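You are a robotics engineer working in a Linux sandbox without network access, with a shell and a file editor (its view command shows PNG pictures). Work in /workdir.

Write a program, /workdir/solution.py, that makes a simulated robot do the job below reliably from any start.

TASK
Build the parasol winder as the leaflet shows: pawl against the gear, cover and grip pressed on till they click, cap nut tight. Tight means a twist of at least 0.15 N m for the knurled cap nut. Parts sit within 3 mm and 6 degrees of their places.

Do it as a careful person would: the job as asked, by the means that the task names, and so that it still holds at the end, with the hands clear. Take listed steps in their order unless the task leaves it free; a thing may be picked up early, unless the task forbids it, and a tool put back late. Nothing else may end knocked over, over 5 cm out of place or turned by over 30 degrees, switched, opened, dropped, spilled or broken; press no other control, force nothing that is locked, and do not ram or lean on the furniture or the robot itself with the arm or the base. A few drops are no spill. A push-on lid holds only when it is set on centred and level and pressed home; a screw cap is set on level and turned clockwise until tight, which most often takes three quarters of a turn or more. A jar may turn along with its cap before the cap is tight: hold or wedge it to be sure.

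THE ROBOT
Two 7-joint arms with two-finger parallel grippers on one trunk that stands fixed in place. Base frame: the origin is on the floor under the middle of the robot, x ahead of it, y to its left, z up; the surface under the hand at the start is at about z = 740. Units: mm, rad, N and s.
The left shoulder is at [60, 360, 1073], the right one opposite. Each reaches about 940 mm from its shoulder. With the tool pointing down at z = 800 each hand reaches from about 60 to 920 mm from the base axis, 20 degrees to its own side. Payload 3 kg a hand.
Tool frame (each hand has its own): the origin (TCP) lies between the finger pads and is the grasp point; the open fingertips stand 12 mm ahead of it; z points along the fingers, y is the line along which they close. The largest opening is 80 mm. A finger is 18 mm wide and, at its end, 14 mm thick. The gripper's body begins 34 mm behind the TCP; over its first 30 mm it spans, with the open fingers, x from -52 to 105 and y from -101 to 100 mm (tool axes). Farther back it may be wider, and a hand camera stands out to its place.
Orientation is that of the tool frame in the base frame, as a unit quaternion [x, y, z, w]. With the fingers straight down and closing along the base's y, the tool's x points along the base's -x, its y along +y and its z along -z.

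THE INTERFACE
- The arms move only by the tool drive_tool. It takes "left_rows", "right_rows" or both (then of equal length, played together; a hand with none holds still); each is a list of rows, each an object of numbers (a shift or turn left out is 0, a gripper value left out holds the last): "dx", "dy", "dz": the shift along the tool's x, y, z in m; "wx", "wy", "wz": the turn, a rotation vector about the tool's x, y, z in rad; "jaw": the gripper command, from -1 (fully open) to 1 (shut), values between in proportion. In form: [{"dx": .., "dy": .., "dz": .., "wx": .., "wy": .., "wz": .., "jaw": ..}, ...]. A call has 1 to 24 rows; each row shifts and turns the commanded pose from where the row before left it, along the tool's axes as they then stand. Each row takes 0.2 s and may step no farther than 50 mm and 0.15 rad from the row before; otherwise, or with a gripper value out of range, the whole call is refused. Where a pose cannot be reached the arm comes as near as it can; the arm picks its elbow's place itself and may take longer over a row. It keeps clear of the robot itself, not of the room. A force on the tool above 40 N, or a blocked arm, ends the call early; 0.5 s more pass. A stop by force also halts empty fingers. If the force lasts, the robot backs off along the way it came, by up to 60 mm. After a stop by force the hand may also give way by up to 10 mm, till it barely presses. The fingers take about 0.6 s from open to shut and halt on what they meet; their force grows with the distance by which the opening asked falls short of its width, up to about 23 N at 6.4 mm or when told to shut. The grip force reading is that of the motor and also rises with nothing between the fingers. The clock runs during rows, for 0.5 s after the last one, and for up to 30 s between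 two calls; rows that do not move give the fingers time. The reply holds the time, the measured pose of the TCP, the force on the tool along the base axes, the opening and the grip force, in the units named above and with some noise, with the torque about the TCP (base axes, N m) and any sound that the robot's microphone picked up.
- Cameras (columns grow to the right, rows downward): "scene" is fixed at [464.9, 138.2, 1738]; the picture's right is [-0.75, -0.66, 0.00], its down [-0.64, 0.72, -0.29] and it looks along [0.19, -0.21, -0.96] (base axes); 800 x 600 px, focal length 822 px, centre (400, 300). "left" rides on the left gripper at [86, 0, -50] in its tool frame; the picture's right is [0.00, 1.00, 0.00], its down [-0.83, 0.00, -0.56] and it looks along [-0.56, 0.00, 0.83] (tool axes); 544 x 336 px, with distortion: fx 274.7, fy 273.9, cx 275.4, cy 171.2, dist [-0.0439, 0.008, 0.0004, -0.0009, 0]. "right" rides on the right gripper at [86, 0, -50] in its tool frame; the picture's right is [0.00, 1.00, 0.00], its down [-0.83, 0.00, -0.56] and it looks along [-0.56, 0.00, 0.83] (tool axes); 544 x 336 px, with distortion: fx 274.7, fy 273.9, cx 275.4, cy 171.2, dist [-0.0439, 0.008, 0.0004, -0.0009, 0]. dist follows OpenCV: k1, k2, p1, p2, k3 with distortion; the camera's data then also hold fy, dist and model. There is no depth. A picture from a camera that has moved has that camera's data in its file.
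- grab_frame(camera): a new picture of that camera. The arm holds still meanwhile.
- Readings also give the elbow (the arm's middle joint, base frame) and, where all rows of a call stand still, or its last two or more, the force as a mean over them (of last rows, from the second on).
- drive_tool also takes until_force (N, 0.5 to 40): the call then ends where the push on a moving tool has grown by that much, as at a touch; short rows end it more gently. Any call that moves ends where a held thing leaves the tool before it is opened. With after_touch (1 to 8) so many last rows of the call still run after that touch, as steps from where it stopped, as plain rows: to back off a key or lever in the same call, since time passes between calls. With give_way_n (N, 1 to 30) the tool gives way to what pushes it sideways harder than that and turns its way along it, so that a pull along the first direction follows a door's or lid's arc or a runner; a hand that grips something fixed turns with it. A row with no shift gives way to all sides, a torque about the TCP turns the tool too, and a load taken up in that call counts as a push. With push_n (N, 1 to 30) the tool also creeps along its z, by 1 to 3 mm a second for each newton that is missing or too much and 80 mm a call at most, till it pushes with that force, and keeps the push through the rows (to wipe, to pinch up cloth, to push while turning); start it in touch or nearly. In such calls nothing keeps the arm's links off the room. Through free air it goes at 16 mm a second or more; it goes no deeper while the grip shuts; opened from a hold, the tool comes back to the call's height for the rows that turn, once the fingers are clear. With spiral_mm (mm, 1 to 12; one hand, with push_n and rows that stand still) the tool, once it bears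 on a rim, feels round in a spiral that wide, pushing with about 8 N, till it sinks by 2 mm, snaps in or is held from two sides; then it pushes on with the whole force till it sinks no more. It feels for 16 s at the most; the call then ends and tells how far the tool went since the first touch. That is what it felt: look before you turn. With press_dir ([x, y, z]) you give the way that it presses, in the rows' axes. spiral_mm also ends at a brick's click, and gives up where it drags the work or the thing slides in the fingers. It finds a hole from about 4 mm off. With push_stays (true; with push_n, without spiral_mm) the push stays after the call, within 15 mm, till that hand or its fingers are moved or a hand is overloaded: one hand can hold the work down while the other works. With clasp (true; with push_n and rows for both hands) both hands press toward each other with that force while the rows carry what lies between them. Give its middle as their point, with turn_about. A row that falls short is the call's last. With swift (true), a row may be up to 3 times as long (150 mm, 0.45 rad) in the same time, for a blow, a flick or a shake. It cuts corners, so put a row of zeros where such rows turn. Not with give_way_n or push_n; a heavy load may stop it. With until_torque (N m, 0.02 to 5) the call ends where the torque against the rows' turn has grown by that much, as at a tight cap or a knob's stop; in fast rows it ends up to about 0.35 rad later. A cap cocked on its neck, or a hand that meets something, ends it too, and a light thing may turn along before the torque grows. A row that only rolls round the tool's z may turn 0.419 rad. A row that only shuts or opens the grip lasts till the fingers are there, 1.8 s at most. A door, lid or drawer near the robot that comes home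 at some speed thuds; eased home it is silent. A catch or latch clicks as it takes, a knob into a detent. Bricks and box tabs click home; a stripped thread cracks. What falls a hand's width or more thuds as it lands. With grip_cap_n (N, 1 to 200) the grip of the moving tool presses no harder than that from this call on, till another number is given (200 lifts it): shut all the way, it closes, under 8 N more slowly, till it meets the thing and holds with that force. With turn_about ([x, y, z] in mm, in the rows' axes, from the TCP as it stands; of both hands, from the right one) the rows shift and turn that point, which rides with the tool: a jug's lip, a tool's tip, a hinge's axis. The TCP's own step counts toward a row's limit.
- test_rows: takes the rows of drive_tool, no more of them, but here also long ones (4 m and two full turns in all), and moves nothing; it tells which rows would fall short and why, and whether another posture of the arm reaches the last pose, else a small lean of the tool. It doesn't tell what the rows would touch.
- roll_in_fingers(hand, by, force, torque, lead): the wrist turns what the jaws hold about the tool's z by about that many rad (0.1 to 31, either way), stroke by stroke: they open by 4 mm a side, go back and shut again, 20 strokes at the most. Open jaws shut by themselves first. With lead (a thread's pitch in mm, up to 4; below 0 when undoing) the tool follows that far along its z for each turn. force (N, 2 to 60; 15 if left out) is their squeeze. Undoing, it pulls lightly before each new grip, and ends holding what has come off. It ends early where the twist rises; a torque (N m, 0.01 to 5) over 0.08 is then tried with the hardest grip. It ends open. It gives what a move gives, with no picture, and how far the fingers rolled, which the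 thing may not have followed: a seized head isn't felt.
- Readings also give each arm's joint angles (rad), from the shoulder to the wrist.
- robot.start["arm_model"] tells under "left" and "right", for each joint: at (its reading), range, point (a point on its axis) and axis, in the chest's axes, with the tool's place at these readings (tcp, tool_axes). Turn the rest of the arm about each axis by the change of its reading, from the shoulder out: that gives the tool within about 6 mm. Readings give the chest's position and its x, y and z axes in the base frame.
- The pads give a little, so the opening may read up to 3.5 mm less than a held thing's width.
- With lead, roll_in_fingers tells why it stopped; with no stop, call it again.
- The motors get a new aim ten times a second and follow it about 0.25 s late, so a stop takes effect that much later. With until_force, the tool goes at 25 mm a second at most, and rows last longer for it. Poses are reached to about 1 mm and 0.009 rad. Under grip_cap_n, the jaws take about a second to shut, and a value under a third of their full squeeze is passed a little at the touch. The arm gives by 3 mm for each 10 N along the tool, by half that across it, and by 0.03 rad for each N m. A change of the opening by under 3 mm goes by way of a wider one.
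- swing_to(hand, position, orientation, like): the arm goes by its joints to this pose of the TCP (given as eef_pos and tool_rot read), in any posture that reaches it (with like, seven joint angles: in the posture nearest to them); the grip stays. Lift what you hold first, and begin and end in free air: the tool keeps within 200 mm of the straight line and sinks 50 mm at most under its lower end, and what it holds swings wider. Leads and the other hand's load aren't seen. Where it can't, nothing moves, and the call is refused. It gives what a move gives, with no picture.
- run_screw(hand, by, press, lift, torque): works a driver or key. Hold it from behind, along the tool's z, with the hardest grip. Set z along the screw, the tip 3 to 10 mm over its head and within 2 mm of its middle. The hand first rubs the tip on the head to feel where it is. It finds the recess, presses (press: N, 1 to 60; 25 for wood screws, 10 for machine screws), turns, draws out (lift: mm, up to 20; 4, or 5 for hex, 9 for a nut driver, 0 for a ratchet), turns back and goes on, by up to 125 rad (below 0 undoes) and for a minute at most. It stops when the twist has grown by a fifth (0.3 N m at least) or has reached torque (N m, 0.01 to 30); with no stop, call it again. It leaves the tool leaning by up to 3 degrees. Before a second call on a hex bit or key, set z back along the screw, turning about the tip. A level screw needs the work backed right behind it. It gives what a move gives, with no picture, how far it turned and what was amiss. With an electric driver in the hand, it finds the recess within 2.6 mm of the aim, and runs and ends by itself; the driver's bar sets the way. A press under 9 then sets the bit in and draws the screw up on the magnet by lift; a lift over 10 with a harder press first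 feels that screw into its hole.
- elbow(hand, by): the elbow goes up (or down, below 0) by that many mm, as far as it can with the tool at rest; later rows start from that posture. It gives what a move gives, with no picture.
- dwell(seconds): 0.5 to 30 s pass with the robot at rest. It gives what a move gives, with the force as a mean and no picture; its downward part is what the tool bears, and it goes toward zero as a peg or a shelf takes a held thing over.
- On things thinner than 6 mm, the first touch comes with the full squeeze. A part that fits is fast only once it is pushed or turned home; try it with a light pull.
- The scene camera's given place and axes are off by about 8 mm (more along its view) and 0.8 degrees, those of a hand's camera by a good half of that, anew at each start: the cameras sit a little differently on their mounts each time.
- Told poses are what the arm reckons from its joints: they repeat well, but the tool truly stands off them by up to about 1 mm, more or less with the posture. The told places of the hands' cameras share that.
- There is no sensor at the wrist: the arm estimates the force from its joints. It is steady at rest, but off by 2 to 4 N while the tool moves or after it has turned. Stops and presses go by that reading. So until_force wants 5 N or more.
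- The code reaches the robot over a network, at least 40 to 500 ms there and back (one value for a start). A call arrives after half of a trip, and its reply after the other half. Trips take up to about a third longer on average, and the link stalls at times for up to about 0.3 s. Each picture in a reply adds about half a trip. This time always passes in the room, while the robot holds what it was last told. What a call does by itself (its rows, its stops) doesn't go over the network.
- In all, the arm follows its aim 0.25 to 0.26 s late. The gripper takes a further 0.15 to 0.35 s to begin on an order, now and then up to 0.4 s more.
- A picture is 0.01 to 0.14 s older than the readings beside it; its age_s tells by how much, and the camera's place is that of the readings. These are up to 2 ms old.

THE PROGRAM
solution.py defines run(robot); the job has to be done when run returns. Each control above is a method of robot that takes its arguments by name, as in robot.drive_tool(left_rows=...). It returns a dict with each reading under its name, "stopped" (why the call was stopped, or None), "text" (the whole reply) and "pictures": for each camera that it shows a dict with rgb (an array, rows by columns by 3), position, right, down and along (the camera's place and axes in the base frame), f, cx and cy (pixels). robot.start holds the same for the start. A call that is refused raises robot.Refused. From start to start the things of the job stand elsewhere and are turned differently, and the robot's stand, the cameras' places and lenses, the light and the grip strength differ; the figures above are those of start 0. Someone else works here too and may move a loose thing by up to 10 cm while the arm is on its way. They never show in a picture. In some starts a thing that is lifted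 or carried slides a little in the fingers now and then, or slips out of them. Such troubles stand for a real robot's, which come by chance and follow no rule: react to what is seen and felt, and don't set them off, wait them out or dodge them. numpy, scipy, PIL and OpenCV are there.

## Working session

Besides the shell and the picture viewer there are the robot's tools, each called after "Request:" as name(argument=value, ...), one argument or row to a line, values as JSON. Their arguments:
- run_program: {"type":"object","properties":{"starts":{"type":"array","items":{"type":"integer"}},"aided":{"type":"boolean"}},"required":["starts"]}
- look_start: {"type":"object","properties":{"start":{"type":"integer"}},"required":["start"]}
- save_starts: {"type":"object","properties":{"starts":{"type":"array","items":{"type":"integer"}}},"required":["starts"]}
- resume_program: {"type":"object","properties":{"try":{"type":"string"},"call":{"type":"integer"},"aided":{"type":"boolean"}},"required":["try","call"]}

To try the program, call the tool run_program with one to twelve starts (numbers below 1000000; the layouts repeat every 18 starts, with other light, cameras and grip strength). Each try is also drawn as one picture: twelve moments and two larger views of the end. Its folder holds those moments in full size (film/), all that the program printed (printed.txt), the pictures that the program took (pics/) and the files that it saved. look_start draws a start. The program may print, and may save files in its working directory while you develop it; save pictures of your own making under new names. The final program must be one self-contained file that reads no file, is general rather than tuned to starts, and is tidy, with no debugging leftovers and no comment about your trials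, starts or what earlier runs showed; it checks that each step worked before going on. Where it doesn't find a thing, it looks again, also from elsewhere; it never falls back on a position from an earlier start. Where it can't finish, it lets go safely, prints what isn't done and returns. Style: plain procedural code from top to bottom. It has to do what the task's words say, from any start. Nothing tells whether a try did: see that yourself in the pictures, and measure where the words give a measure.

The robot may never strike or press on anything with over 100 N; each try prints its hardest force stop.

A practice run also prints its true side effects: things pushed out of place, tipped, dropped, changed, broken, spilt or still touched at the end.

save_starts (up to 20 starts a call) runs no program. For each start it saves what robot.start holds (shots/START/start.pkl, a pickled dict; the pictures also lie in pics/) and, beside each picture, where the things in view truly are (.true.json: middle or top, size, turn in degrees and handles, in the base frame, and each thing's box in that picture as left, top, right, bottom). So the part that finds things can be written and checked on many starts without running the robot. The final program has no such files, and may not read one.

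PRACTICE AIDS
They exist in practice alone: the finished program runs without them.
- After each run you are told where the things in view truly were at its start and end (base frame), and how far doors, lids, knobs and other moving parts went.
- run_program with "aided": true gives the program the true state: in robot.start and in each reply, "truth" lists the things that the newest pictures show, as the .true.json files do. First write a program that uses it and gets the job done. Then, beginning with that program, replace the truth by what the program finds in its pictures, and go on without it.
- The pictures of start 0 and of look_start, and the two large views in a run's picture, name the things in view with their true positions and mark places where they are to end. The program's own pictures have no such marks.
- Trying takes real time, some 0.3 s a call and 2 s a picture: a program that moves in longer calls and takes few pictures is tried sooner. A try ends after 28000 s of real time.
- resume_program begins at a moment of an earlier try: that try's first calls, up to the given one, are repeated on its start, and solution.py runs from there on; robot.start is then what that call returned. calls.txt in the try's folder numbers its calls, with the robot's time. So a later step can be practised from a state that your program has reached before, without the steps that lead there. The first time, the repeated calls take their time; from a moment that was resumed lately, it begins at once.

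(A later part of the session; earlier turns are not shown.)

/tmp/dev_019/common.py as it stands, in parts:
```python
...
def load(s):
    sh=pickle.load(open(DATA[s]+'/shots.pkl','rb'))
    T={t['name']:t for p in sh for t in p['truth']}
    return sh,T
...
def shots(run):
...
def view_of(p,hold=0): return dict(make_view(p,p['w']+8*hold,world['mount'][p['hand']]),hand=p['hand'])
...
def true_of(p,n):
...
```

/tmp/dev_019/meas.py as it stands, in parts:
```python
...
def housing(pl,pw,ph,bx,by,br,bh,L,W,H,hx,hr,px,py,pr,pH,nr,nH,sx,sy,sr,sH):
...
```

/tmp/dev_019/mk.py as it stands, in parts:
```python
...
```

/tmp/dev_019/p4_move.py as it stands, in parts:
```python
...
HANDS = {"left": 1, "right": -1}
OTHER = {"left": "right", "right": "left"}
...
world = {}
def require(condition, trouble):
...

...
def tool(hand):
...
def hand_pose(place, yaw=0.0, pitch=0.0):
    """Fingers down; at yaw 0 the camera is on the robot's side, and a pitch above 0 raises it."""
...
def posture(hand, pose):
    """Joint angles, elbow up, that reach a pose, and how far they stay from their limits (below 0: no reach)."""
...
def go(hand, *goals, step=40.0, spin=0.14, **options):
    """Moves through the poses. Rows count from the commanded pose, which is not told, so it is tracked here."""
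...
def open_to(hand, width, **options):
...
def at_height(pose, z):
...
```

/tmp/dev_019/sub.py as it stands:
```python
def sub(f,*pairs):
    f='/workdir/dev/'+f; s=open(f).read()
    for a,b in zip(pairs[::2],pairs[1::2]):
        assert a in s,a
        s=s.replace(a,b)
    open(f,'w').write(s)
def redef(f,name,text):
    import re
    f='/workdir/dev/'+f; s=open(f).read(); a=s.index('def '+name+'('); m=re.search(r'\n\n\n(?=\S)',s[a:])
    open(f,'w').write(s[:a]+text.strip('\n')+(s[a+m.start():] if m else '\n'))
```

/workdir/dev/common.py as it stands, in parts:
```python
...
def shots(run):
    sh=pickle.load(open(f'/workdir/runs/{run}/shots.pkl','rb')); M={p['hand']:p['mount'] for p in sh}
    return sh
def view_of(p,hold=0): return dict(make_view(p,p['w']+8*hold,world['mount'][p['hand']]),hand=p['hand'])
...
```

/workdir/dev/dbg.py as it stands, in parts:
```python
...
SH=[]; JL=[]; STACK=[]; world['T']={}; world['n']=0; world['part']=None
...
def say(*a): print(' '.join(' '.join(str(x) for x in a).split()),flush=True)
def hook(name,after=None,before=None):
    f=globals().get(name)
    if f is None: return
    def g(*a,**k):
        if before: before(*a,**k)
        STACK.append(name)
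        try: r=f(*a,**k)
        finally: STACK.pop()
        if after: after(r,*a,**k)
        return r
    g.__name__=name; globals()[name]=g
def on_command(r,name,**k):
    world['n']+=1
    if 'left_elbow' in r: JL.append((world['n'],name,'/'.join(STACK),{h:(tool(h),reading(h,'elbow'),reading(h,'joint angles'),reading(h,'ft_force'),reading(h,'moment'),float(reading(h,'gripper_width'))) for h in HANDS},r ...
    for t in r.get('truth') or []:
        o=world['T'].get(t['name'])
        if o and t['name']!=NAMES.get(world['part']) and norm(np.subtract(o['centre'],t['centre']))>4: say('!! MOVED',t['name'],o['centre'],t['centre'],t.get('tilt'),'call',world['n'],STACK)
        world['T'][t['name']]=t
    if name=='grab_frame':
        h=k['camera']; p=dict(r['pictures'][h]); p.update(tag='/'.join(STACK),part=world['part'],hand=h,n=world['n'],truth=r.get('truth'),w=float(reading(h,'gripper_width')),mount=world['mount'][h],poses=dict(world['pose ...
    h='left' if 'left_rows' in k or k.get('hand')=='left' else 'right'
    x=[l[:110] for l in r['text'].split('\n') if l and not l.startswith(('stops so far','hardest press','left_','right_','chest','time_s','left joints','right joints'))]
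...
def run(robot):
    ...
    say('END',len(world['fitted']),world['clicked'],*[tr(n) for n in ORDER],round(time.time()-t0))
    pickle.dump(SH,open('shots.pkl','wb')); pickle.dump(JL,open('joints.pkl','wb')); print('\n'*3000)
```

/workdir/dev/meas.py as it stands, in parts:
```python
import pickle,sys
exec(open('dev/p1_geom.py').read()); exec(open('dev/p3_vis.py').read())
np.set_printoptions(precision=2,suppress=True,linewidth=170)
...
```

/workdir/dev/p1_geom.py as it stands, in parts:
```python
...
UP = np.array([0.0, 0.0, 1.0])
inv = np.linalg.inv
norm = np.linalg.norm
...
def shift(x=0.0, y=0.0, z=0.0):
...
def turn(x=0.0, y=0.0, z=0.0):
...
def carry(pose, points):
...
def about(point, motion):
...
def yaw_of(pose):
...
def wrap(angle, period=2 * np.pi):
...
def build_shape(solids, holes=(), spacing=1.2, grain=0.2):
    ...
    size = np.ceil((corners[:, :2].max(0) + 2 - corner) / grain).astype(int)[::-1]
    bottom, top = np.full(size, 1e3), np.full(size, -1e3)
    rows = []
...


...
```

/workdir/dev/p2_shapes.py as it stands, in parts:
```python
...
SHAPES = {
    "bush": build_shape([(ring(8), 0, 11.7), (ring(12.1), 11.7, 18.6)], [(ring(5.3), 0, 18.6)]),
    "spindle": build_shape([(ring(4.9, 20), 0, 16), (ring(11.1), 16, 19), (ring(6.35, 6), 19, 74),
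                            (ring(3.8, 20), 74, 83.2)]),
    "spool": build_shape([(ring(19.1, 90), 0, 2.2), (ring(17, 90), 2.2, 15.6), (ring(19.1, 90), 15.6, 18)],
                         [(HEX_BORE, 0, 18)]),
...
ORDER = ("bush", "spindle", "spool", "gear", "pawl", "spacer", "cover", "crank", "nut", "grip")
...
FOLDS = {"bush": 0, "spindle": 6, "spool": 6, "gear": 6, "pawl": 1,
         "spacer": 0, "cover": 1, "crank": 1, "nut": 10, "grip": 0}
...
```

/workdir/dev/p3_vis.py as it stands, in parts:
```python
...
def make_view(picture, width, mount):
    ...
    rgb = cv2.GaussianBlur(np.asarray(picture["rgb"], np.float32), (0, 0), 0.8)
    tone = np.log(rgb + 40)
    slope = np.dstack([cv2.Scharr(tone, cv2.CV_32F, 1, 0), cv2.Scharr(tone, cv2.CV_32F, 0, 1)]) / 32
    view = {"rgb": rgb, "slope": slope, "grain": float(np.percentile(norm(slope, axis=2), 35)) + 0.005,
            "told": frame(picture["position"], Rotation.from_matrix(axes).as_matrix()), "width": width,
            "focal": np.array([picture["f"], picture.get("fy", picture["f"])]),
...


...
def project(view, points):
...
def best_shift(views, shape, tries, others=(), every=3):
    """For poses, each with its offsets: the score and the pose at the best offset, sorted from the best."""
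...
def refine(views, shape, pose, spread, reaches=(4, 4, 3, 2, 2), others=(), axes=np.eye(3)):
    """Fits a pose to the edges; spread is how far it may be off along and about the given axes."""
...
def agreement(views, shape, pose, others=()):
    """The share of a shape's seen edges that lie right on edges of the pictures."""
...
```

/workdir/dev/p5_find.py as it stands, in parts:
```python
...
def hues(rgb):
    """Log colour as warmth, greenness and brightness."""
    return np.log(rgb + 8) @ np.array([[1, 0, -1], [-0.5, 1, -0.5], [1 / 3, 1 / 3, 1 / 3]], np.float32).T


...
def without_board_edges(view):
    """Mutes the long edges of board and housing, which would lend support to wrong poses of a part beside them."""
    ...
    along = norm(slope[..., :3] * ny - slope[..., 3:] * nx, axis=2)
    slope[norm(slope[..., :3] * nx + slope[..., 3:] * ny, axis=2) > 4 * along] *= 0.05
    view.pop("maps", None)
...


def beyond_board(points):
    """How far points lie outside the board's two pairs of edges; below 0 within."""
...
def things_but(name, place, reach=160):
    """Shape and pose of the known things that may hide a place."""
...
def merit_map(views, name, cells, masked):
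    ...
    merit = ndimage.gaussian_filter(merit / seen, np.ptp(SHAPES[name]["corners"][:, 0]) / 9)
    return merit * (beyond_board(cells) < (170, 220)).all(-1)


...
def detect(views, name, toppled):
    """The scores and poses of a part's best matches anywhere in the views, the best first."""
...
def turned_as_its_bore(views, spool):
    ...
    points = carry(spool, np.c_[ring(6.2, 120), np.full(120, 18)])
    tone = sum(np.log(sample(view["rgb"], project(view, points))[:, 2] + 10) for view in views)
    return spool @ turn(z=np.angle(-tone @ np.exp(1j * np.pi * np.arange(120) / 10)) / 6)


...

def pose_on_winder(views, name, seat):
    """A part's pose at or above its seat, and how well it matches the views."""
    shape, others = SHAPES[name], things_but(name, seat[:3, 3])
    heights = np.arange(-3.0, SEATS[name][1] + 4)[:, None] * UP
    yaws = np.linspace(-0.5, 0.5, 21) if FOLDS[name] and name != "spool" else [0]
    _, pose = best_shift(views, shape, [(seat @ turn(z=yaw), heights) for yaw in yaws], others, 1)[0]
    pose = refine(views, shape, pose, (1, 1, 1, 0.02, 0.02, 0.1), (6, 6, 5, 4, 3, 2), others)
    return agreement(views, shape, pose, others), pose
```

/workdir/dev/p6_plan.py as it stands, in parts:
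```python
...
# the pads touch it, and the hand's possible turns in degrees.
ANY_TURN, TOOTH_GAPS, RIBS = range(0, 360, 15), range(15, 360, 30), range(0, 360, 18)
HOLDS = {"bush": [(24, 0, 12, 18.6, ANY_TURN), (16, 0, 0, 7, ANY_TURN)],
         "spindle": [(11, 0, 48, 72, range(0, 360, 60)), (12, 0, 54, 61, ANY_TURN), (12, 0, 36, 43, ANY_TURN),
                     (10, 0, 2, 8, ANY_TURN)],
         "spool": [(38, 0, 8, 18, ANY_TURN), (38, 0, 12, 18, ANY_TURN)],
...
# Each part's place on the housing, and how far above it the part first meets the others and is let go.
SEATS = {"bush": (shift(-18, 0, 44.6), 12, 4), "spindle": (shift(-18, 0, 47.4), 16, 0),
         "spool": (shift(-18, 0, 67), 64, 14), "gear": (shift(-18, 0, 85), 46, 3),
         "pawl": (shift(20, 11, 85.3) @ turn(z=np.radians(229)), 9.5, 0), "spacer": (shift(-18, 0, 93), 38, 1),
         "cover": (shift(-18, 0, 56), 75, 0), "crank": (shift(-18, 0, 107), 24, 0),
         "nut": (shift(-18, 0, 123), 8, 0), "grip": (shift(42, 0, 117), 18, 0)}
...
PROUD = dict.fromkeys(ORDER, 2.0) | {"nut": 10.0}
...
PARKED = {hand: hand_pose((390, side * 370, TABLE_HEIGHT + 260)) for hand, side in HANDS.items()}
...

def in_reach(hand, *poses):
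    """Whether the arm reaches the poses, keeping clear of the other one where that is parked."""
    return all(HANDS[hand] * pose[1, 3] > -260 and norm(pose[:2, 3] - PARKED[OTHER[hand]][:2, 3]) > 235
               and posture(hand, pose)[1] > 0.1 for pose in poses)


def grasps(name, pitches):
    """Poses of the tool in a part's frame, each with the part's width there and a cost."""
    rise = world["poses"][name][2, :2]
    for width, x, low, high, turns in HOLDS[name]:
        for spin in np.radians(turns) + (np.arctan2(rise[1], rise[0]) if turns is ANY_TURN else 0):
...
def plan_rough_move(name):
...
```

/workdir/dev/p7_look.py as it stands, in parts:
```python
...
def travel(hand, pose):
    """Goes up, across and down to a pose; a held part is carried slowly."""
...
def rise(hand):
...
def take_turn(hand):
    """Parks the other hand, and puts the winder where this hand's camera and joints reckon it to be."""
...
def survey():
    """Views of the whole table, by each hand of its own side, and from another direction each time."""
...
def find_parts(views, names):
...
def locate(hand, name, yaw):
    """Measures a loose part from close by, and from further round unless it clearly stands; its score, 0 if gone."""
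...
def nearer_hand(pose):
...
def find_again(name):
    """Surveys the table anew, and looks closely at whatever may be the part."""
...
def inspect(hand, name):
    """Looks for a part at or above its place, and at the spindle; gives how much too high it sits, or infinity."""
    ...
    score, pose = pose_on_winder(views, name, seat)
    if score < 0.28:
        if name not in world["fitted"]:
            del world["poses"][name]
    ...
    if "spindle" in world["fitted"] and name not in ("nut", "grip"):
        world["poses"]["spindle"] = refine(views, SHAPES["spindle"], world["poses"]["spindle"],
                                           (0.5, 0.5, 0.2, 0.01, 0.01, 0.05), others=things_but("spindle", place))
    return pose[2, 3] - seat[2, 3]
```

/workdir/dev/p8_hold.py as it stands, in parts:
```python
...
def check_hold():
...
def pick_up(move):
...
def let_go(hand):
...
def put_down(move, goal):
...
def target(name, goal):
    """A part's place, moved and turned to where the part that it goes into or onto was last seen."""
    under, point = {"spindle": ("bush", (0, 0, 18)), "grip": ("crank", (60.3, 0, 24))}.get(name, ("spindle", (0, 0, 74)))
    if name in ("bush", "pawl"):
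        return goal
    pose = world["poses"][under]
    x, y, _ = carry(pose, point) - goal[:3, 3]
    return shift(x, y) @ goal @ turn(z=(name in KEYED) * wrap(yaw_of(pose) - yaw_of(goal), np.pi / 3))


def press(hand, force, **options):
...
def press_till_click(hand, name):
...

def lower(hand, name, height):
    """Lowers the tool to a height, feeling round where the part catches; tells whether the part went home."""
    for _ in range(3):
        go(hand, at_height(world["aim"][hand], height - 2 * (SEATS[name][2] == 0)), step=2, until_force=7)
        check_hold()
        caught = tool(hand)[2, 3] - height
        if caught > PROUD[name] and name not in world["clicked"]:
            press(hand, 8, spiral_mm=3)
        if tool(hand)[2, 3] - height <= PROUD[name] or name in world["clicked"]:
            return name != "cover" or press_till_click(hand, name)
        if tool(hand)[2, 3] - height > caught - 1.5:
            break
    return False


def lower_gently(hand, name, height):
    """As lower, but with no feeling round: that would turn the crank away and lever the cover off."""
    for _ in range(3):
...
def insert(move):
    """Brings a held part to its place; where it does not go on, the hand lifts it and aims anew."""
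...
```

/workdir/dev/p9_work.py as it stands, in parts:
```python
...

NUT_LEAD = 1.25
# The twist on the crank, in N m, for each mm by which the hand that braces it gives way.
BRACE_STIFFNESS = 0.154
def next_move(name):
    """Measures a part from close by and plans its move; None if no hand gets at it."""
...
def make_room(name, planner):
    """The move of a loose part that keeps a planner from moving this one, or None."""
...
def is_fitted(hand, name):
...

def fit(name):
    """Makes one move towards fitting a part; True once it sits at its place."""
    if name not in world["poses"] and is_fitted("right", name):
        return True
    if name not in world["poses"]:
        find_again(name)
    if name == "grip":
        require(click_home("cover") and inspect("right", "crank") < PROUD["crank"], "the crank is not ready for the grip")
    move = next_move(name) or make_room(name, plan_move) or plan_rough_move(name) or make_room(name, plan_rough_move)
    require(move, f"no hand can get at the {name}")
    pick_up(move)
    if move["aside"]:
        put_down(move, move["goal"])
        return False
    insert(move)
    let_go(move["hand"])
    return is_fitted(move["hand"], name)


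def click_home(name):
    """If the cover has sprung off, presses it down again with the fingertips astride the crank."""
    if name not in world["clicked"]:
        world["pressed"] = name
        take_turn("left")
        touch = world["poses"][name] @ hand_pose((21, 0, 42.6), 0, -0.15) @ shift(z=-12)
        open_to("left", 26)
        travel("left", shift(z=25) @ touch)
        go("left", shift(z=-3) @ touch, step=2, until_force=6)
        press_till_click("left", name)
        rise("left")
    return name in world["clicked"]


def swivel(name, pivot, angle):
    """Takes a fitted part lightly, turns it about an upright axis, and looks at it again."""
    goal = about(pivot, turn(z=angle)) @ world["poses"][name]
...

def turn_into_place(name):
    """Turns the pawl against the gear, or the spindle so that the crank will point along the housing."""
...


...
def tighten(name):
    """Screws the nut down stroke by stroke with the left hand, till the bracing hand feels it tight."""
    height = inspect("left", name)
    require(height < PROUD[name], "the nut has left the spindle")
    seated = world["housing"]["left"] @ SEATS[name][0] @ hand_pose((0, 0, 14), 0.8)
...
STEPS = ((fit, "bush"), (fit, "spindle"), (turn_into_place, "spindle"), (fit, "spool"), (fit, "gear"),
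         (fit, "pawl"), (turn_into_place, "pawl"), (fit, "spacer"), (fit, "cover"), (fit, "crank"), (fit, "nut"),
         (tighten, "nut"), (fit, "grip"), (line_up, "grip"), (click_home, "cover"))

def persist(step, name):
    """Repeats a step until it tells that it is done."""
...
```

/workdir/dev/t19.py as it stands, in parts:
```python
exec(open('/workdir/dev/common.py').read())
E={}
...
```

```bash
cd /workdir; python3 - <<'E'
import sys; sys.path.insert(0,'dev')
from sub import *
redef('p5_find.py','pose_on_winder','''
def pose_on_winder(views, name, seat):
    """A part's pose at or above its seat, and how well it matches the views; the grip swings with the crank."""
    shape, others = SHAPES[name], things_but(name, seat[:3, 3])
    heights = np.arange(-3.0, SEATS[name][1] + 4)[:, None] * UP
    yaws = np.linspace(-0.5, 0.5, 21) if FOLDS[name] and name != "spool" else [0]
    turns = [turn(z=yaw) for yaw in yaws]
    if name == "grip":
        turns = [about((-60, 0, 0), turn(z=yaw)) for yaw in np.linspace(-0.4, 0.4, 81)]
    _, pose = best_shift(views, shape, [(seat @ aside, heights) for aside in turns], others, 1)[0]
    pose = refine(views, shape, pose, (1, 1, 1, 0.02, 0.02, 0.1), (6, 6, 5, 4, 3, 2), others)
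    return agreement(views, shape, pose, others), pose


def spindle_pose(views, gear):
    """The fitted spindle's pose now; the pose of the gear, if given, suggests two ways in which it may have turned."""
    shape, last = SHAPES["spindle"], world["poses"]["spindle"]
    others = things_but("spindle", last[:3, 3])
    yaws = [0] if gear is None else [0, *(yaw_of(gear) - yaw_of(last) + np.radians((0, 30)))]
    fits = [refine(views, shape, last @ turn(z=yaw), (0.5, 0.5, 0.2, 0.01, 0.01, 0.05), others=others) for yaw in yaws]
    return max(fits, key=lambda pose: agreement(views, shape, pose, others))
''')
sub('p7_look.py','''        world["poses"]["spindle"] = refine(views, SHAPES["spindle"], world["poses"]["spindle"],
                                           (0.5, 0.5, 0.2, 0.01, 0.01, 0.05), others=things_but("spindle", place))
''','''        world["poses"]["spindle"] = spindle_pose(views, pose if name == "gear" else None)
''','''    if score < 0.28:
''','''    if score < (0.38 if name == "cover" else 0.28):
''')
sub('p6_plan.py','(shift(-18, 0, 44.6), 12, 4)','(shift(-18, 0, 44.6), 12, 6)',
'''         "spindle": [(11, 0, 48, 72, range(0, 360, 60)), (12, 0, 54, 61, ANY_TURN), (12, 0, 36, 43, ANY_TURN),
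                     (10, 0, 2, 8, ANY_TURN)],''','''         "spindle": [(11, 0, 48, 72, FLATS), (11, 0, 63, 72, FLATS), (12, 0, 54, 61, ANY_TURN),
                     (12, 0, 36, 43, ANY_TURN), (10, 0, 2, 8, ANY_TURN)],''',
'ANY_TURN, TOOTH_GAPS, RIBS = range(0, 360, 15), range(15, 360, 30), range(0, 360, 18)',
'ANY_TURN, FLATS, TOOTH_GAPS, RIBS = range(0, 360, 15), range(0, 360, 60), range(15, 360, 30), range(0, 360, 18)')
redef('p6_plan.py','in_reach','''
def in_reach(hand, *poses):
    """Whether the arm reaches the poses, with fingers and wrist clear of the other arm where that is parked."""
    for pose in poses:
        ends = carry(pose, [(0, 0, 0), (0, 0, -320)])[:, :2]
        gaps = norm(ends - PARKED[OTHER[hand]][:2, 3], axis=1)
        if (HANDS[hand] * ends[:, 1] < -260).any() or (gaps < 235).any() or posture(hand, pose)[1] < 0.1:
            return False
    return True
''')
sub('p8_hold.py','''    under, point = {"spindle": ("bush", (0, 0, 18)), "grip": ("crank", (60.3, 0, 24))}.get(name, ("spindle", (0, 0, 74)))
    if name in ("bush", "pawl"):
        return goal
''','''    if name in ("bush", "pawl"):
        return goal
    under, point = {"spindle": ("bush", (0, 0, 18)), "cover": ("spindle", (0, 0, 40)),
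                    "grip": ("crank", (60.3, 0, 24))}.get(name, ("spindle", (0, 0, 74)))
''')
redef('p8_hold.py','lower','''
def lower(hand, name, height):
    """Lowers the tool to a height, feeling round where the part catches; tells whether the part went home."""
    for _ in range(3):
        go(hand, at_height(world["aim"][hand], height - 2 * (SEATS[name][2] == 0)), step=2, until_force=7)
        check_hold()
        if name == "nut":  # It has taken the thread at the touch; a lift would pull the spindle up.
            return True
        caught = tool(hand)[2, 3] - height
        if caught > PROUD[name] and name not in world["clicked"]:
            press(hand, 8, spiral_mm=3)
        if tool(hand)[2, 3] - height <= PROUD[name] or name in world["clicked"]:
            return name != "cover" or press_till_click(hand, name)
        if tool(hand)[2, 3] - height > caught - 1.5:
            break
    return False
''')
redef('p9_work.py','fit','''
def fit(name):
    """Makes one move towards fitting a part; True once it sits at its place."""
    if name not in world["poses"]:
        if is_fitted("right", name):
            return True
        if name not in world["poses"] or not locate("right", name, 0):
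            find_again(name)
    if name == "cover":
        turn_back("spindle", "gear")
        turn_back("pawl", "pawl")
    if name == "grip":
        require(click_home("cover") and turn_back("crank", "crank"), "the crank is not ready for the grip")
    move = next_move(name) or make_room(name, plan_move) or plan_rough_move(name) or make_room(name, plan_rough_move)
    require(move, f"no hand can get at the {name}")
    pick_up(move)
    if move["aside"]:
        put_down(move, move["goal"])
        return False
    insert(move)
    let_go(move["hand"])
    return is_fitted(move["hand"], name)
''')
redef('p9_work.py','click_home','''
def click_home(name):
    """Unless the cover is known to be latched, presses it down with the fingertips astride the crank's place."""
    if name not in world["clicked"]:
        world["pressed"] = name
        take_turn("left")
        touch = world["poses"]["housing"] @ SEATS[name][0] @ hand_pose((21, 0, 42.6), 0, -0.15) @ shift(z=-12)
        open_to("left", 30)
        travel("left", shift(z=25) @ touch)
        go("left", shift(z=-3) @ touch, step=2, until_force=6)
        # A cover that bears the full push at its seat without a sound was latched already.
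        if press_till_click("left", name) or tool("left")[2, 3] < touch[2, 3] + 2.5:
            world["clicked"].add(name)
        rise("left")
    return name in world["clicked"]
''')
redef('p9_work.py','turn_into_place','''
def turn_error(name):
    yaw = yaw_of(inv(world["poses"]["housing"]) @ world["poses"][name])
    return wrap(yaw - np.radians(TURNS[name][0]), 2 * np.pi / FOLDS[name])


def turn_into_place(name):
    """Turns the pawl against the gear, or spindle or crank so that the crank points along the housing."""
    if abs(turn_error(name)) < np.radians(TURNS[name][1]):
        return True
    swivel(name, world["poses"][name][:3, 3], -turn_error(name))
    return False


def turn_back(name, witness):
    """Turns a fitted part back if a new look at the witness shows it knocked round; tells whether that is seated."""
    seated = inspect("right", witness) < PROUD[witness]
    if seated and abs(turn_error(name)) > np.radians(TURNS[name][2]):
        persist(turn_into_place, name)
    return seated
''')
sub('p9_work.py','''NUT_LEAD = 1.25
''','''# In degrees: a part's turn on the housing, how closely it is set, and how far it may stray afterwards.
TURNS = {"spindle": (0, 3, 10), "pawl": (220.5, 1.5, 3.5), "crank": (0, 4, 8)}
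NUT_LEAD = 1.25
''','''    height = inspect("left", name)
''','''    turn_back("crank", "crank")
    height = inspect("left", name)
''')
E
grep -ah "fit\] l\|click_home" runs/01[6-9]*/printed.txt runs/021*/printed.txt | cut -c1-120 | head -12; grep -ah "\['fit'\] l" runs/01[6-9]*/printed.txt runs/021*/printed.txt | cut -c1-110 | head -6
```

```text
== click_home call 661 t 1561.3
# 671 ['click_home'] l [ 1. 1.2 112.9] F [0.7 0.6 1.3] w 26.2 ['heard: snap', 'stopped in row 10 (left hand): the force 
# 851 ['fit'] l [ 1.3 0.3 112.2] F [1.1 0.6 0.3] w 25.7 ['heard: snap', 'stopped in row 15 (left hand): the fo
# 1263 ['fit'] l [ 2.1 -0.5 112.9] F [ 1.4 -0.4 0.6] w 25.8 ['heard: snap', 'stopped in row 14 (left hand): th
# 2122 ['fit'] l [ 2.8 -0.5 112.7] F [-0.8 1. 0.9] w 26.5 ['stopped in row 15 (left hand): the force on the to
# 2134 ['fit'] l [ 2.2 0.1 112.7] F [0.6 0.7 0.1] w 26.2 ['stopped in row 14 (left hand): the force on the too
# 2146 ['fit'] l [ 1.8 -0.5 112.8] F [-2.1 0.1 0.8] w 26.5 ['stopped in row 15 (left hand): the force on the t
# 2158 ['fit'] l [ 3. 0.7 112.8] F [-0.5 -0.6 0.8] w 26.2 ['stopped in row 15 (left hand): the force on the to
```

```bash
cd /workdir; python3 - <<'E'
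import sys; sys.path.insert(0,'dev')
from sub import *
sub('p9_work.py','touch[2, 3] + 2.5','touch[2, 3] + 3.5',
'''         (fit, "pawl"), (turn_into_place, "pawl"), (fit, "spacer"), (fit, "cover"), (fit, "crank"), (fit, "nut"),
         (tighten, "nut"), (fit, "grip"), (line_up, "grip"), (click_home, "cover"))''',
'''         (fit, "pawl"), (turn_into_place, "pawl"), (fit, "spacer"), (fit, "cover"), (click_home, "cover"),
         (fit, "crank"), (fit, "nut"), (tighten, "nut"), (fit, "grip"), (line_up, "grip"), (click_home, "cover"))''')
sub('p5_find.py','''    return merit * (beyond_board(cells) < (170, 220)).all(-1)
''','''    return merit * (abs(carry(inv(world["poses"]["board"]), cells)[..., :2]) < (470, 310)).all(-1)
''')
E
cat > /tmp/a.py <<'E'
exec(open('/workdir/dev/common.py').read())
for d in sorted(glob.glob('/workdir/runs/021*')+glob.glob('/workdir/runs/019*')):
    run=os.path.basename(d)
    if not os.path.exists(d+'/shots.pkl'): continue
    S=shots(run); world['mount']={p['hand']:p['mount'] for p in S}; out=[]
    for a,b in zip(S,S[1:]):
        if a['tag'].endswith('inspect') and b['tag']==a['tag'] and b['n']-a['n']<6 and a['tag'].startswith('fit'):
            world['poses']=dict(b['poses']); o=true_of(b,a['part']); V=[view_of(a),view_of(b)]
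            if not o or o['centre'][2]<820: continue
            if a['part']=='grip' and len(out)<4:
                sc,P=pose_on_winder(V,'grip',world['poses']['housing']@SEATS['grip'][0]); out.append(f"grip {sc:.2f} {(carry(P,SHAPES['grip']['middle'])-o['centre']).round()}")
            if a['part'] in('gear','spacer') and sum(P[2,3]>790 for P in b['poses'].values())==ORDER.index(a['part'])+1:
                world['poses'][a['part']]=world['poses']['housing']@SEATS[a['part']][0]
                sc,P=pose_on_winder(V,'gear',world['poses']['housing']@SEATS['gear'][0]); Q=spindle_pose(V,P)
                out.append(f"{a['part']} {sc:.2f} err {wrap(np.degrees(yaw_of(Q))-true_of(b,'spindle')['yaw'],60):.0f}")
    print(run,*out,sep=' | ')
E
export OMP_NUM_THREADS=1 OPENBLAS_NUM_THREADS=1; python3 /tmp/a.py & python3 dev/t12.py cover,crank,spindle,grip 5 8 > /tmp/t12.txt 2>&1; wait; grep -c . /tmp/t12.txt; grep -a "NONE\|Error" /tmp/t12.txt | cut -c1-200
```

```text
019_start18 | gear 0.45 err 1 | spacer 0.41 err 1
019_start19 | gear 0.47 err -1 | spacer 0.38 err -0 | grip 0.71 [-1.  1.  1.]
019_start20 | gear 0.44 err 0
019_start21 | gear 0.39 err -0 | spacer 0.40 err -0 | grip 0.65 [ 1. -1.  1.]
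019_start24 | gear 0.35 err 0 | spacer 0.45 err 0 | grip 0.49 [-0. -0.  1.]
019_start26 | gear 0.51 err 1 | spacer 0.45 err 0 | grip 0.65 [1. 0. 1.]
019_start28 | gear 0.46 err 2 | spacer 0.41 err 0
019_start32 | gear 0.45 err 3 | spacer 0.43 err 0 | grip 0.64 [-1.  2.  1.]
019_start33 | gear 0.45 err 1 | spacer 0.43 err -1 | grip 0.72 [-1.  0.  1.]
4Traceback (most recent call last):
  File "/tmp/a.py", line 8, in <module>
    world['poses']=dict(b['poses']); o=true_of(b,a['part']); V=[view_of(a),view_of(b)]
                                       ~~~~~~~^^^^^^^^^^^^^
  File "<string>", line 42, in true_of
KeyError: None
```

```bash
cd /workdir; cat /tmp/t12.txt | cut -c1-400; sed -i "s/+glob.glob('\/workdir\/runs\/019\*')//; s/if a\['tag'\].endswith/if a['part'] and a['tag'].endswith/" /tmp/a.py; export OMP_NUM_THREADS=1 OPENBLAS_NUM_THREADS=1; python3 /tmp/a.py
```

```text
cover {'t0 fit': 1, 't180 90>90 00>00 fit': 2, 't90 00>00 fit': 4, 't90 R40>00 fit': 1} 16
crank {'t0 fit': 2, 't171 140>140f4x5 R50>00 fit': 1, 't171 R50>00f5x5 fit': 1, 't90 10>00 fit': 1, 't90 40>40 fit': 1, 't90 90>90 10>00 fit': 1, 't90 R30>00 fit': 1} 13
spindle {'t96 100>90 fit': 3, 't96 R100>100 fit': 3, 't96 aside 100>100 fit': 1, 't96 fit': 1} 19
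grip {'t0 fit': 4, 't180 90>90 00>00 fit': 1, 't90 00>00f1x5 fit': 1, 't90 R20>00 fit': 1, 't90 R90>90 10>00 fit': 1} 15
021_start11 | gear 0.41 err 1 | spacer 0.40 err 1 | grip 0.64 [-1. -1.  1.]
021_start12 | gear 0.49 err -1 | spacer 0.46 err 0 | grip 0.69 [ 1. -1.  2.] | grip 0.71 [ 1. -1.  1.]
021_start13 | gear 0.49 err -0 | spacer 0.35 err -0 | grip 0.62 [0. 1. 0.] | grip 0.65 [0. 1. 1.]
021_start16 | gear 0.48 err -1 | spacer 0.34 err -3 | grip 0.68 [-1.  1.  0.]
021_start4 | gear 0.46 err 0 | spacer 0.41 err 1
021_start5 | gear 0.46 err 0 | spacer 0.45 err 1 | grip 0.72 [-1. -0.  1.]
021_start7 | gear 0.42 err -1 | spacer 0.39 err -1 | grip 0.65 [-1. -0.  1.]
021_start9 | gear 0.48 err 1 | spacer 0.40 err 2 | grip 0.70 [ 1. -0.  0.]
```

```bash
cd /workdir; cat > dev/sum <<'E'
#!/bin/bash
for d in runs/$1*; do r=$(basename $d); echo -n "## $r: "; dev/show $r | grep -a "INJECT\|Trying\|Stopped\|Not parked\|could not\|Traceback\|Error\|twists\|^END\|elbows\|pop\|crack\|out of reach\|blocked\|above 40" | sed -E 's/<(bush|spool|gear|spacer) [^>]*t[012]> //g; s/(twists [0-9]+) .*(( [-0-9.]+){3})$/\1 ..\2/; s/Trying again: the //; s/ slipped in or from the fingers./ fell/; s/INJECT ([a-z]+) ([a-z]+).*/*\2/; s/^# [0-9]+ .*(out of reach|blocked).*/\1/; s/^# ([0-9]+) (\[[^]]*\]).*(heard[^]]*).*/\1 \2 \3/; s/elbows //' | uniq -c | sed -E 's/^ *1 //; s/^ +//' | awk 'NR<18 || /^END|^Stopped/' | cut -c1-${2:-200} | paste -sd'|'; done
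E
python3 dev/mk.py stress 'NDROP=4;SALT=1;PHASES=[.3,.5,.2]'
```

```text
(no output)
```

Request:
run_program(
  starts=[0,1,2,3,6,8,10,14,15,17,22,27],
  aided=true,
)

```text
start 0: the simulator could not run this start; take another

start 1: the simulator could not run this start; take another

start 2: the simulator could not run this start; take another

start 3: the simulator could not run this start; take another

start 6: the program ran to its end; ended at 3340 s after 1891 calls; force stops 0; side effects: none; picture: runs/022_start6/film.png
truly, at the start (base frame, mm): small white bush middle [526.0, 287.0, 760.0], turned 173.0 degrees; winder spindle middle [757.0, 3.0, 793.0], turned -30.0 degrees; cord spool middle [509.0, 104.0, 756.0], turned -34.0 degrees; brass ratchet gear middle [529.0, -243.0, 755.0], turned -32.0 degrees; spacer sleeve middle [696.0, 125.0, 758.0], turned -142.0 degrees; crank arm middle [706.0, -293.0, 761.0], turned -19.0 degrees; red pawl middle [642.0, -248.0, 755.0], turned 92.0 degrees; beige winder cover middle [673.0, 274.0, 772.0], turned -17.0 degrees; knurled cap nut middle [613.0, -142.0, 759.0], turned -135.0 degrees; grey crank grip middle [765.0, -210.0, 770.0], turned -19.0 degrees; winder housing middle [610.0, 20.0, 798.0], turned -90.0 degrees; winder job board middle [645.0, 20.0, 755.0], turned -90.0 degrees
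truly, at the end (base frame, mm): spacer sleeve middle [610.0, 38.0, 851.0], turned -179.0 degrees; crank arm middle [610.0, 9.0, 871.0], turned -91.0 degrees; beige winder cover middle [610.0, 20.0, 829.0], turned -90.0 degrees; knurled cap nut middle [610.0, 38.0, 882.0], turned 119.0 degrees; grey crank grip middle [610.0, -22.0, 886.0], turned 37.0 degrees

start 8: the simulator could not run this start; take another

start 10: the simulator could not run this start; take another

start 14: the simulator could not run this start; take another

start 15: the simulator could not run this start; take another

start 17: the simulator could not run this start; take another

start 22: the simulator could not run this start; take another

start 27: the simulator could not run this start; take another
```

```bash
cd /workdir; ls -d runs/022*; for d in runs/022*; do ls $d | wc -l; done | paste -s; dev/sum 022; df -h /workdir /tmp | tail -2; free -m
```

```text
runs/022_start0
runs/022_start1
runs/022_start10
runs/022_start14
runs/022_start15
runs/022_start17
runs/022_start2
runs/022_start22
runs/022_start27
runs/022_start3
runs/022_start6
runs/022_start8
9	12	15	12	10	17	18	12	12	16	37	15
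## 022_start0: *carry|bush fell|*carry|spindle fell
## 022_start1: *carry|bush fell|*lift|spindle fell|*lift|spool fell|gear fell
## 022_start10: *carry|bush fell|*near|*carry|spacer fell|*lift|cover fell
## 022_start14: *carry|bush fell|*carry|spindle fell
## 022_start15: *lift|spindle fell|*carry|pawl fell
## 022_start17: *lift|pawl fell|*near|spacer fell
## 022_start2: *near|spool fell|*carry|pawl fell|*lift|cover fell
## 022_start22: *carry|bush fell|*carry|gear fell|gear is not where it was seen.
## 022_start27: spool fell|*carry|gear fell|*carry|pawl fell
## 022_start3: *carry|bush fell|spool is not where it was seen.|*lift|spool fell|*near|gear fell
## 022_start6: spool is not where it was seen.|*lift|spool fell|*near|pawl fell|3 spacer fell|*near|cover fell|*lift|nut fell|twists 64 .. 0.3 1.1 2.1|grip fell|[389, 389] maxF (16, 1241)|END 10 {cover, grip} <spindle -18,0 z47 y354 t1> <pawl 15,6 z85 y221 t0> <cover -0,0 z56 y0 t0> <crank 11,0 z106 y359 t1> <nut -18,0 z123 y209 t1> <grip 42,0 z116 y127 t1> 5029
## 022_start8: *lift|bush fell|*carry|spacer fell|2 Trying again: something is in the way to the spacer.
/dev/vda        252G  6.6G   75G   9% /
/dev/vda        252G  6.6G   75G   9% /
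               total        used        free      shared  buff/cache   available
Mem:            3984         358        3460          13         407        3625
Swap:              0           0           0
```

```bash
cd /workdir; for d in runs/022*; do r=$(basename $d); echo "$r $(ls $d | grep -v '^w' | paste -s) | $(grep -a '^==' $d/printed.txt | tail -1) | $(dev/show $r | tail -1 | cut -c1-110)"; done; ls -la --time-style=full-iso runs/022_start0 runs/022_start22 | head -30 | cut -c24-
```

```text
022_start0 pics	printed.txt	solution.py | == spindle call 444 t 715.5 | CHECK spindle inf 0.09 2 [-17.6 0.1 45.1] yaw -6.7 lean [-0.3 -0.5] <spindle 175,53 z0 y139 t0>
022_start1 pics	printed.txt	solution.py | == gear call 724 t 1028.6 | CHECK gear inf 0.15 2 [-18.2 -0.2 81.4] yaw -14.2 lean [ 0.4 -0.1] <gear 236,-89 z0 y340 t0> [-19. 0.4 121.8] 
022_start10 pics	printed.txt	solution.py | == cover call 635 t 998.2 | CHECK cover inf 0.2 2 [-17.4 -0.1 52. ] yaw -0.3 lean [-0.5 0. ] <cover -191,111 z0 y0 t0> [-18.4 -0.6 121.8] 
022_start14 pics	printed.txt	solution.py | == gear call 668 t 989.5 | == gear call 668 t 989.5
022_start15 pics	printed.txt	solution.py | == pawl call 472 t 708.5 | detect pawl [] <pawl 16,2 z76 y173 t60>
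022_start17 pics	printed.txt	solution.py | == cover call 640 t 1065.8 | grasped [-0.4 -0.1 -0.8] [-0. -0.1 -0. ] w 57.4 ag 0.71
022_start2 pics	printed.txt	solution.py | == cover call 820 t 1242.2 | CHECK cover inf 0.18 2 [-17.9 0. 52.9] yaw 0.6 lean [0. 0.5] <cover -221,140 z0 y10 t0> [-18.5 0.9 121.7] yaw 
022_start22 pics	printed.txt	solution.py | == gear call 742 t 1151.7 | == gear call 742 t 1151.7
022_start27 pics	printed.txt	solution.py | == pawl call 717 t 1175.2 | CHECK pawl inf 0.2 2 [20.2 11.1 81.1] yaw -141.4 lean [ 0.2 -0. ] <pawl 5,9 z56 y295 t180> [-17.8 -1.1 121.9] 
022_start3 pics	printed.txt	solution.py | == turn_into_place call 784 t 1287.3 | pick pawl left fit z 14.0 pitch 0.0 yaws -47.0 -49.0 open 9
022_start6 calls.txt	film	film.png	joints.pkl	pics	printed.txt	shots.pkl	solution.py | == line_up call 1889 t 3334.1 | END 10 {cover, grip} <bush -18,-1 z45 y249 t0> <spindle -18,0 z47 y354 t1> <spool -19,0 z67 y228 t1> <gear -18
022_start8 pics	printed.txt	solution.py | == spacer call 714 t 1190.0 | inhand [-1. -0.1 -1. ] [ 0.9 -0.5 -0.4] ag 0.45 [-19.4 -2.6 145.2] yaw 165.9 lean [ 0.5 -0.9] <spacer -19,-2 z


nt  4096 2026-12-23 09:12:31.472481086 +0000 .
nt  4096 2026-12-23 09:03:10.684506270 +0000 ..
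nt 36864 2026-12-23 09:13:19.784635621 +0000 .link
nt 12288 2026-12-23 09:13:19.784333531 +0000 pics
nt  3711 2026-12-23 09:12:40.552480678 +0000 printed.txt
nt 84644 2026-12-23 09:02:35.216778539 +0000 solution.py
nt  7086 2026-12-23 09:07:27.346659921 +0000 w124.pkl
nt  7597 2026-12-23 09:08:25.414466122 +0000 w169.pkl
nt  7825 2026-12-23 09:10:25.654330423 +0000 w320.pkl
nt  7825 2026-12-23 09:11:14.999872077 +0000 w367.pkl
nt  7793 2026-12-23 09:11:52.282953832 +0000 w411.pkl
nt  7631 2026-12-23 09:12:31.476130101 +0000 w444.pkl



nt  4096 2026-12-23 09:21:22.912457219 +0000 .
nt  4096 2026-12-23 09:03:10.684506270 +0000 ..
nt 36864 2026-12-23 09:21:32.524456788 +0000 .link
nt 12288 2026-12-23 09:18:16.802870643 +0000 pics
nt  5832 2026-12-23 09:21:22.904457220 +0000 printed.txt
nt 84644 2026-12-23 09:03:07.314031725 +0000 solution.py
nt  6919 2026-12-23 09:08:54.718666141 +0000 w120.pkl
nt  7391 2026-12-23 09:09:28.764957182 +0000 w152.pkl
nt  7625 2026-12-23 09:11:09.234987087 +0000 w289.pkl
nt  7629 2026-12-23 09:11:52.446163692 +0000 w330.pkl
nt  7631 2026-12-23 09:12:36.348480867 +0000 w372.pkl
nt  7636 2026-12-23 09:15:07.383840311 +0000 w521.pkl
nt  7836 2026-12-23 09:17:15.327875808 +0000 w668.pkl
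```

```bash
cd /workdir; for d in runs/022* runs/019_start2[27]; do echo "$(basename $d) lastprint $(stat -c %y $d/printed.txt | cut -c12-19) lastpic $(stat -c %y $d/pics | cut -c12-19) npics $(ls $d/pics | grep -c png)"; done | sort -k5; grep -a "^mem" runs/022*/printed.txt; dmesg 2>/dev/null | tail -5; uptime
```

```text
019_start22 lastprint 05:46:59 lastpic 05:47:28 npics 29
019_start27 lastprint 05:47:10 lastpic 05:47:39 npics 29
022_start0 lastprint 09:12:40 lastpic 09:13:19 npics 93
022_start10 lastprint 09:17:26 lastpic 09:18:05 npics 121
022_start22 lastprint 09:21:22 lastpic 09:18:16 npics 132
022_start15 lastprint 09:57:17 lastpic 09:18:17 npics 100
022_start14 lastprint 09:18:18 lastpic 09:18:17 npics 112
022_start2 lastprint 09:18:20 lastpic 09:18:18 npics 138
022_start27 lastprint 09:17:56 lastpic 09:21:30 npics 141
022_start17 lastprint 09:18:17 lastpic 09:21:43 npics 114
022_start8 lastprint 09:57:15 lastpic 09:24:52 npics 127
022_start1 lastprint 09:18:20 lastpic 09:26:55 npics 133
022_start3 lastprint 09:21:18 lastpic 09:28:10 npics 139
022_start6 lastprint 10:26:24 lastpic 10:26:19 npics 296
runs/022_start6/printed.txt:mem 473
 10:28:33 up  8:48,  0 users,  load average: 0.12, 0.14, 3.52
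```

```bash
cd /workdir; python3 - <<'E'
import sys; sys.path.insert(0,'dev')
from sub import *
sub('p1_geom.py','np.full(size, 1e3), np.full(size, -1e3)','np.full(size, 1e3, np.float32), np.full(size, -1e3, np.float32)')
sub('p3_vis.py','''    tone = np.log(rgb + 40)
    slope = np.dstack([cv2.Scharr(tone, cv2.CV_32F, 1, 0), cv2.Scharr(tone, cv2.CV_32F, 0, 1)]) / 32
    view = {"rgb": rgb, "slope": slope, "grain": float(np.percentile(norm(slope, axis=2), 35)) + 0.005,
''','''    tone = 20000 * np.log(rgb + 40)
    slope = np.dstack([cv2.Scharr(tone, cv2.CV_32F, 1, 0), cv2.Scharr(tone, cv2.CV_32F, 0, 1)]) / 32
    view = {"rgb": np.rint(rgb).astype(np.uint8), "slope": slope.astype(np.int16),
            "grain": float(np.percentile(norm(slope, axis=2), 35)) + 100,
''')
sub('p5_find.py','np.log(rgb + 8) @','np.log(np.float32(rgb) + 8) @',
'> 4 * along] *= 0.05','> 4 * along] //= 20',
'project(view, points))[:, 2] + 10)','project(view, points))[:, 2] + 10.0)')
redef('p7_look.py','find_again','''
def survey_for(name):
    """Surveys the table anew and looks closely at whatever may be the part; tells whether it was found."""
    views = [without_board_edges(view) for view in survey()]
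    best, found = 0, None
    for score, pose in detect(views, name, True)[:4]:
        if score > 0.15 and best < 0.36:
            world["poses"][name] = pose
            score = locate(nearer_hand(pose), name, 0)
            if score > best:
                best, found = score, world["poses"][name]
    if best:
        world["poses"][name] = found
    else:
        others = set(ORDER) - {name, *world["fitted"]}
        for other in others:
            world["poses"].pop(other, None)
        find_parts(views, others)
    return best > 0


def find_again(name):
    if not any(survey_for(name) for _ in range(4)):
        raise LookupError(f"the {name} was not found")
''')
sub('dbg.py',"SH.append(p); return","flush(); SH.append(p); return",
"pickle.dump(SH,open('shots.pkl','wb')); ","flush(); ",
"def hook(","def flush():\n    while SH:\n        with open('shots.pkl','ab') as f: pickle.dump(SH.pop(),f)\ndef hook(")
sub('common.py',"""    sh=pickle.load(open(f'/workdir/runs/{run}/shots.pkl','rb')); M={p['hand']:p['mount'] for p in sh}
""","""    f=open(f'/workdir/runs/{run}/shots.pkl','rb'); sh=[]
    while f.peek(1):
        x=pickle.load(f); sh+=x if isinstance(x,list) else [x]
""")
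E
grep -n '"rgb"\]\|"slope"\]' dev/p*.py | cut -c1-170; cat dev/t14.py dev/t15.py; python3 -c "import numpy; print(numpy.__version__)"
```

```text
dev/p3_vis.py:11:    rgb = cv2.GaussianBlur(np.asarray(picture["rgb"], np.float32), (0, 0), 0.8)
dev/p3_vis.py:33:    mask = np.zeros(view["rgb"].shape[:2], np.uint8)
dev/p3_vis.py:96:    slope = sample(view["slope"], pixels)
dev/p3_vis.py:122:        across = [norm(view["slope"][..., :3] * np.cos(angle) + view["slope"][..., 3:] * np.sin(angle), axis=2)
dev/p5_find.py:17:    return np.median([hues(view["rgb"][:200:4, ::4]) for view in views], axis=(0, 1, 2))
dev/p5_find.py:26:        hue = hues(sample(cv2.blur(view["rgb"], (3, 3)), pixels)) - world["grey"][view["hand"]]
dev/p5_find.py:88:    across = np.zeros(view["rgb"].shape[:2] + (2,), np.float32)
dev/p5_find.py:94:    nx, ny, slope = across[..., :1], across[..., 1:], view["slope"]
dev/p5_find.py:198:    covered = [hues(view["rgb"][silhouette(view, bodies_of(name, pose)) * view["free"] > 0])
dev/p5_find.py:209:        fit = cv2.blur(unknown * colour_fit(name, hues(view["rgb"]) - world["grey"][view["hand"]]), (13, 13))
dev/p5_find.py:262:    tone = sum(np.log(sample(view["rgb"], project(view, points))[:, 2] + 10.0) for view in views)
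dev/p5_find.py:269:    seen = [hues(sample(view["rgb"], project(view, points))) for view in views
"""regression of the first survey and of every close-up, on saved runs"""
exec(open('dev/common.py').read())
def err(n,P,t):
    c=carry(P,SHAPES[n]['middle']); return norm(c-t['centre']),np.degrees(tilt_of(P))-t['tilt']
for r in sys.argv[2:]:
    S=setup_run(r); o=[]; t0=time.time()
    if 's' in sys.argv[1]:
        sv=surveys_of(S)[0]; first=[p for p in S if p['tag'].endswith('locate')][0]
        world['poses']={k:v for k,v in first['poses'].items() if k not in ORDER}; world['first_sight']={}; V=[without_board_edges(view_of(p)) for p in sv]
        for n in COLOURS:
            t1=time.time(); t=[true_of(p,n) for p in sv if true_of(p,n)][-1]; D=detect(V,n,False); s,P=D[0]; e=err(n,P,t)
            if s>.25: world['poses'][n]=P
            o.append(f'{n[:4]} {s:.2f}'+(f' ERR{e[0]:.0f}/{e[1]:.0f}' if e[0]>5 or abs(e[1])>6 else '')+(f' ({time.time()-t1:.0f}s)' if time.time()-t1>15 else ''))
    if 'l' in sys.argv[1]:
        i=0; o.append('|')
        while i<len(S)-1:
            if S[i]['tag'].endswith('locate') and S[i+1]['tag'].endswith('locate'):
                g=S[i:i+2]; world['poses']=dict(g[0]['poses']); V=[without_board_edges(view_of(p)) for p in g]; i+=2
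                n=min([n for n in ORDER if n in world['poses']],key=lambda n:sum(norm(project(v,carry(world['poses'][n],[SHAPES[n]['middle']]))[0]-v['centre']) for v in V))
                known=world['poses'][n]; c=carry(known,SHAPES[n]['middle']); t=true_of(g[1],n); t1=time.time()
                s,P=search(V,n,c,9,True,HAND_SHADOW)
                if n=='cover': P=turned_as_its_hole(V,P); o.append(str(np.array([hole_contrast(V,P),hole_contrast(V,P@about((18,0,0),turn(z=np.pi)))])))
                if not t or norm(c-t['centre'])>12: o.append(f'no-{n[:4]} {s:.2f}'); continue
                e=err(n,P,t); o.append(f'{n[:4]} {s:.2f}'+(f' t{t["tilt"]}' if t['tilt']>2 else '')+(f' ERR{e[0]:.0f}/{e[1]:.0f}' if e[0]>2.5 or abs(e[1])>3 else '')+(f' ({time.time()-t1:.0f}s)' if time.time()-t1>15 else ''))
            else: i+=1
    print(r,*o,round(time.time()-t0),flush=True)
"""t15.py RUN:part ... : later surveys, where the part is looked for"""
exec(open('dev/common.py').read())
for a in sys.argv[1:]:
    r,n,*k=a.split(':'); S=setup_run(r); SV=surveys_of(S); first=[p for p in S if p['tag'].endswith('locate')][0]
    world['poses']={k:v for k,v in first['poses'].items() if k not in list(COLOURS)[list(COLOURS).index(n):]}; world['first_sight']={}
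    likely_places([without_board_edges(view_of(p)) for p in SV[0]],n)
    for sv in [SV[int(i)] for i in k] or SV[1:]:
        if n in sv[-1]['poses'] : continue
        world['poses']=dict(sv[-1]['poses']); V=[without_board_edges(view_of(p)) for p in sv]
        T=[true_of(p,n) for p in sv if true_of(p,n)]
        if not T: print(a,'not in view'); continue
        c=np.array(T[-1]['centre'],float); t0=time.time()
        pl=likely_places(V,n); D=detect(V,n,True)
        print(a,'call',sv[0]['n'],carry(inv(world['poses']['housing']),c).round(),'t',T[-1]['tilt'],'places',[int(norm((p-c)[:2])) for p in pl],'found',[(float(round(s,2)),int(norm(carry(P,SHAPES[n]['middle'])-c)),int(np.degrees(tilt_of(P)))) for s,P in D[:4]],round(time.time()-t0),flush=True)
2.3.5
```

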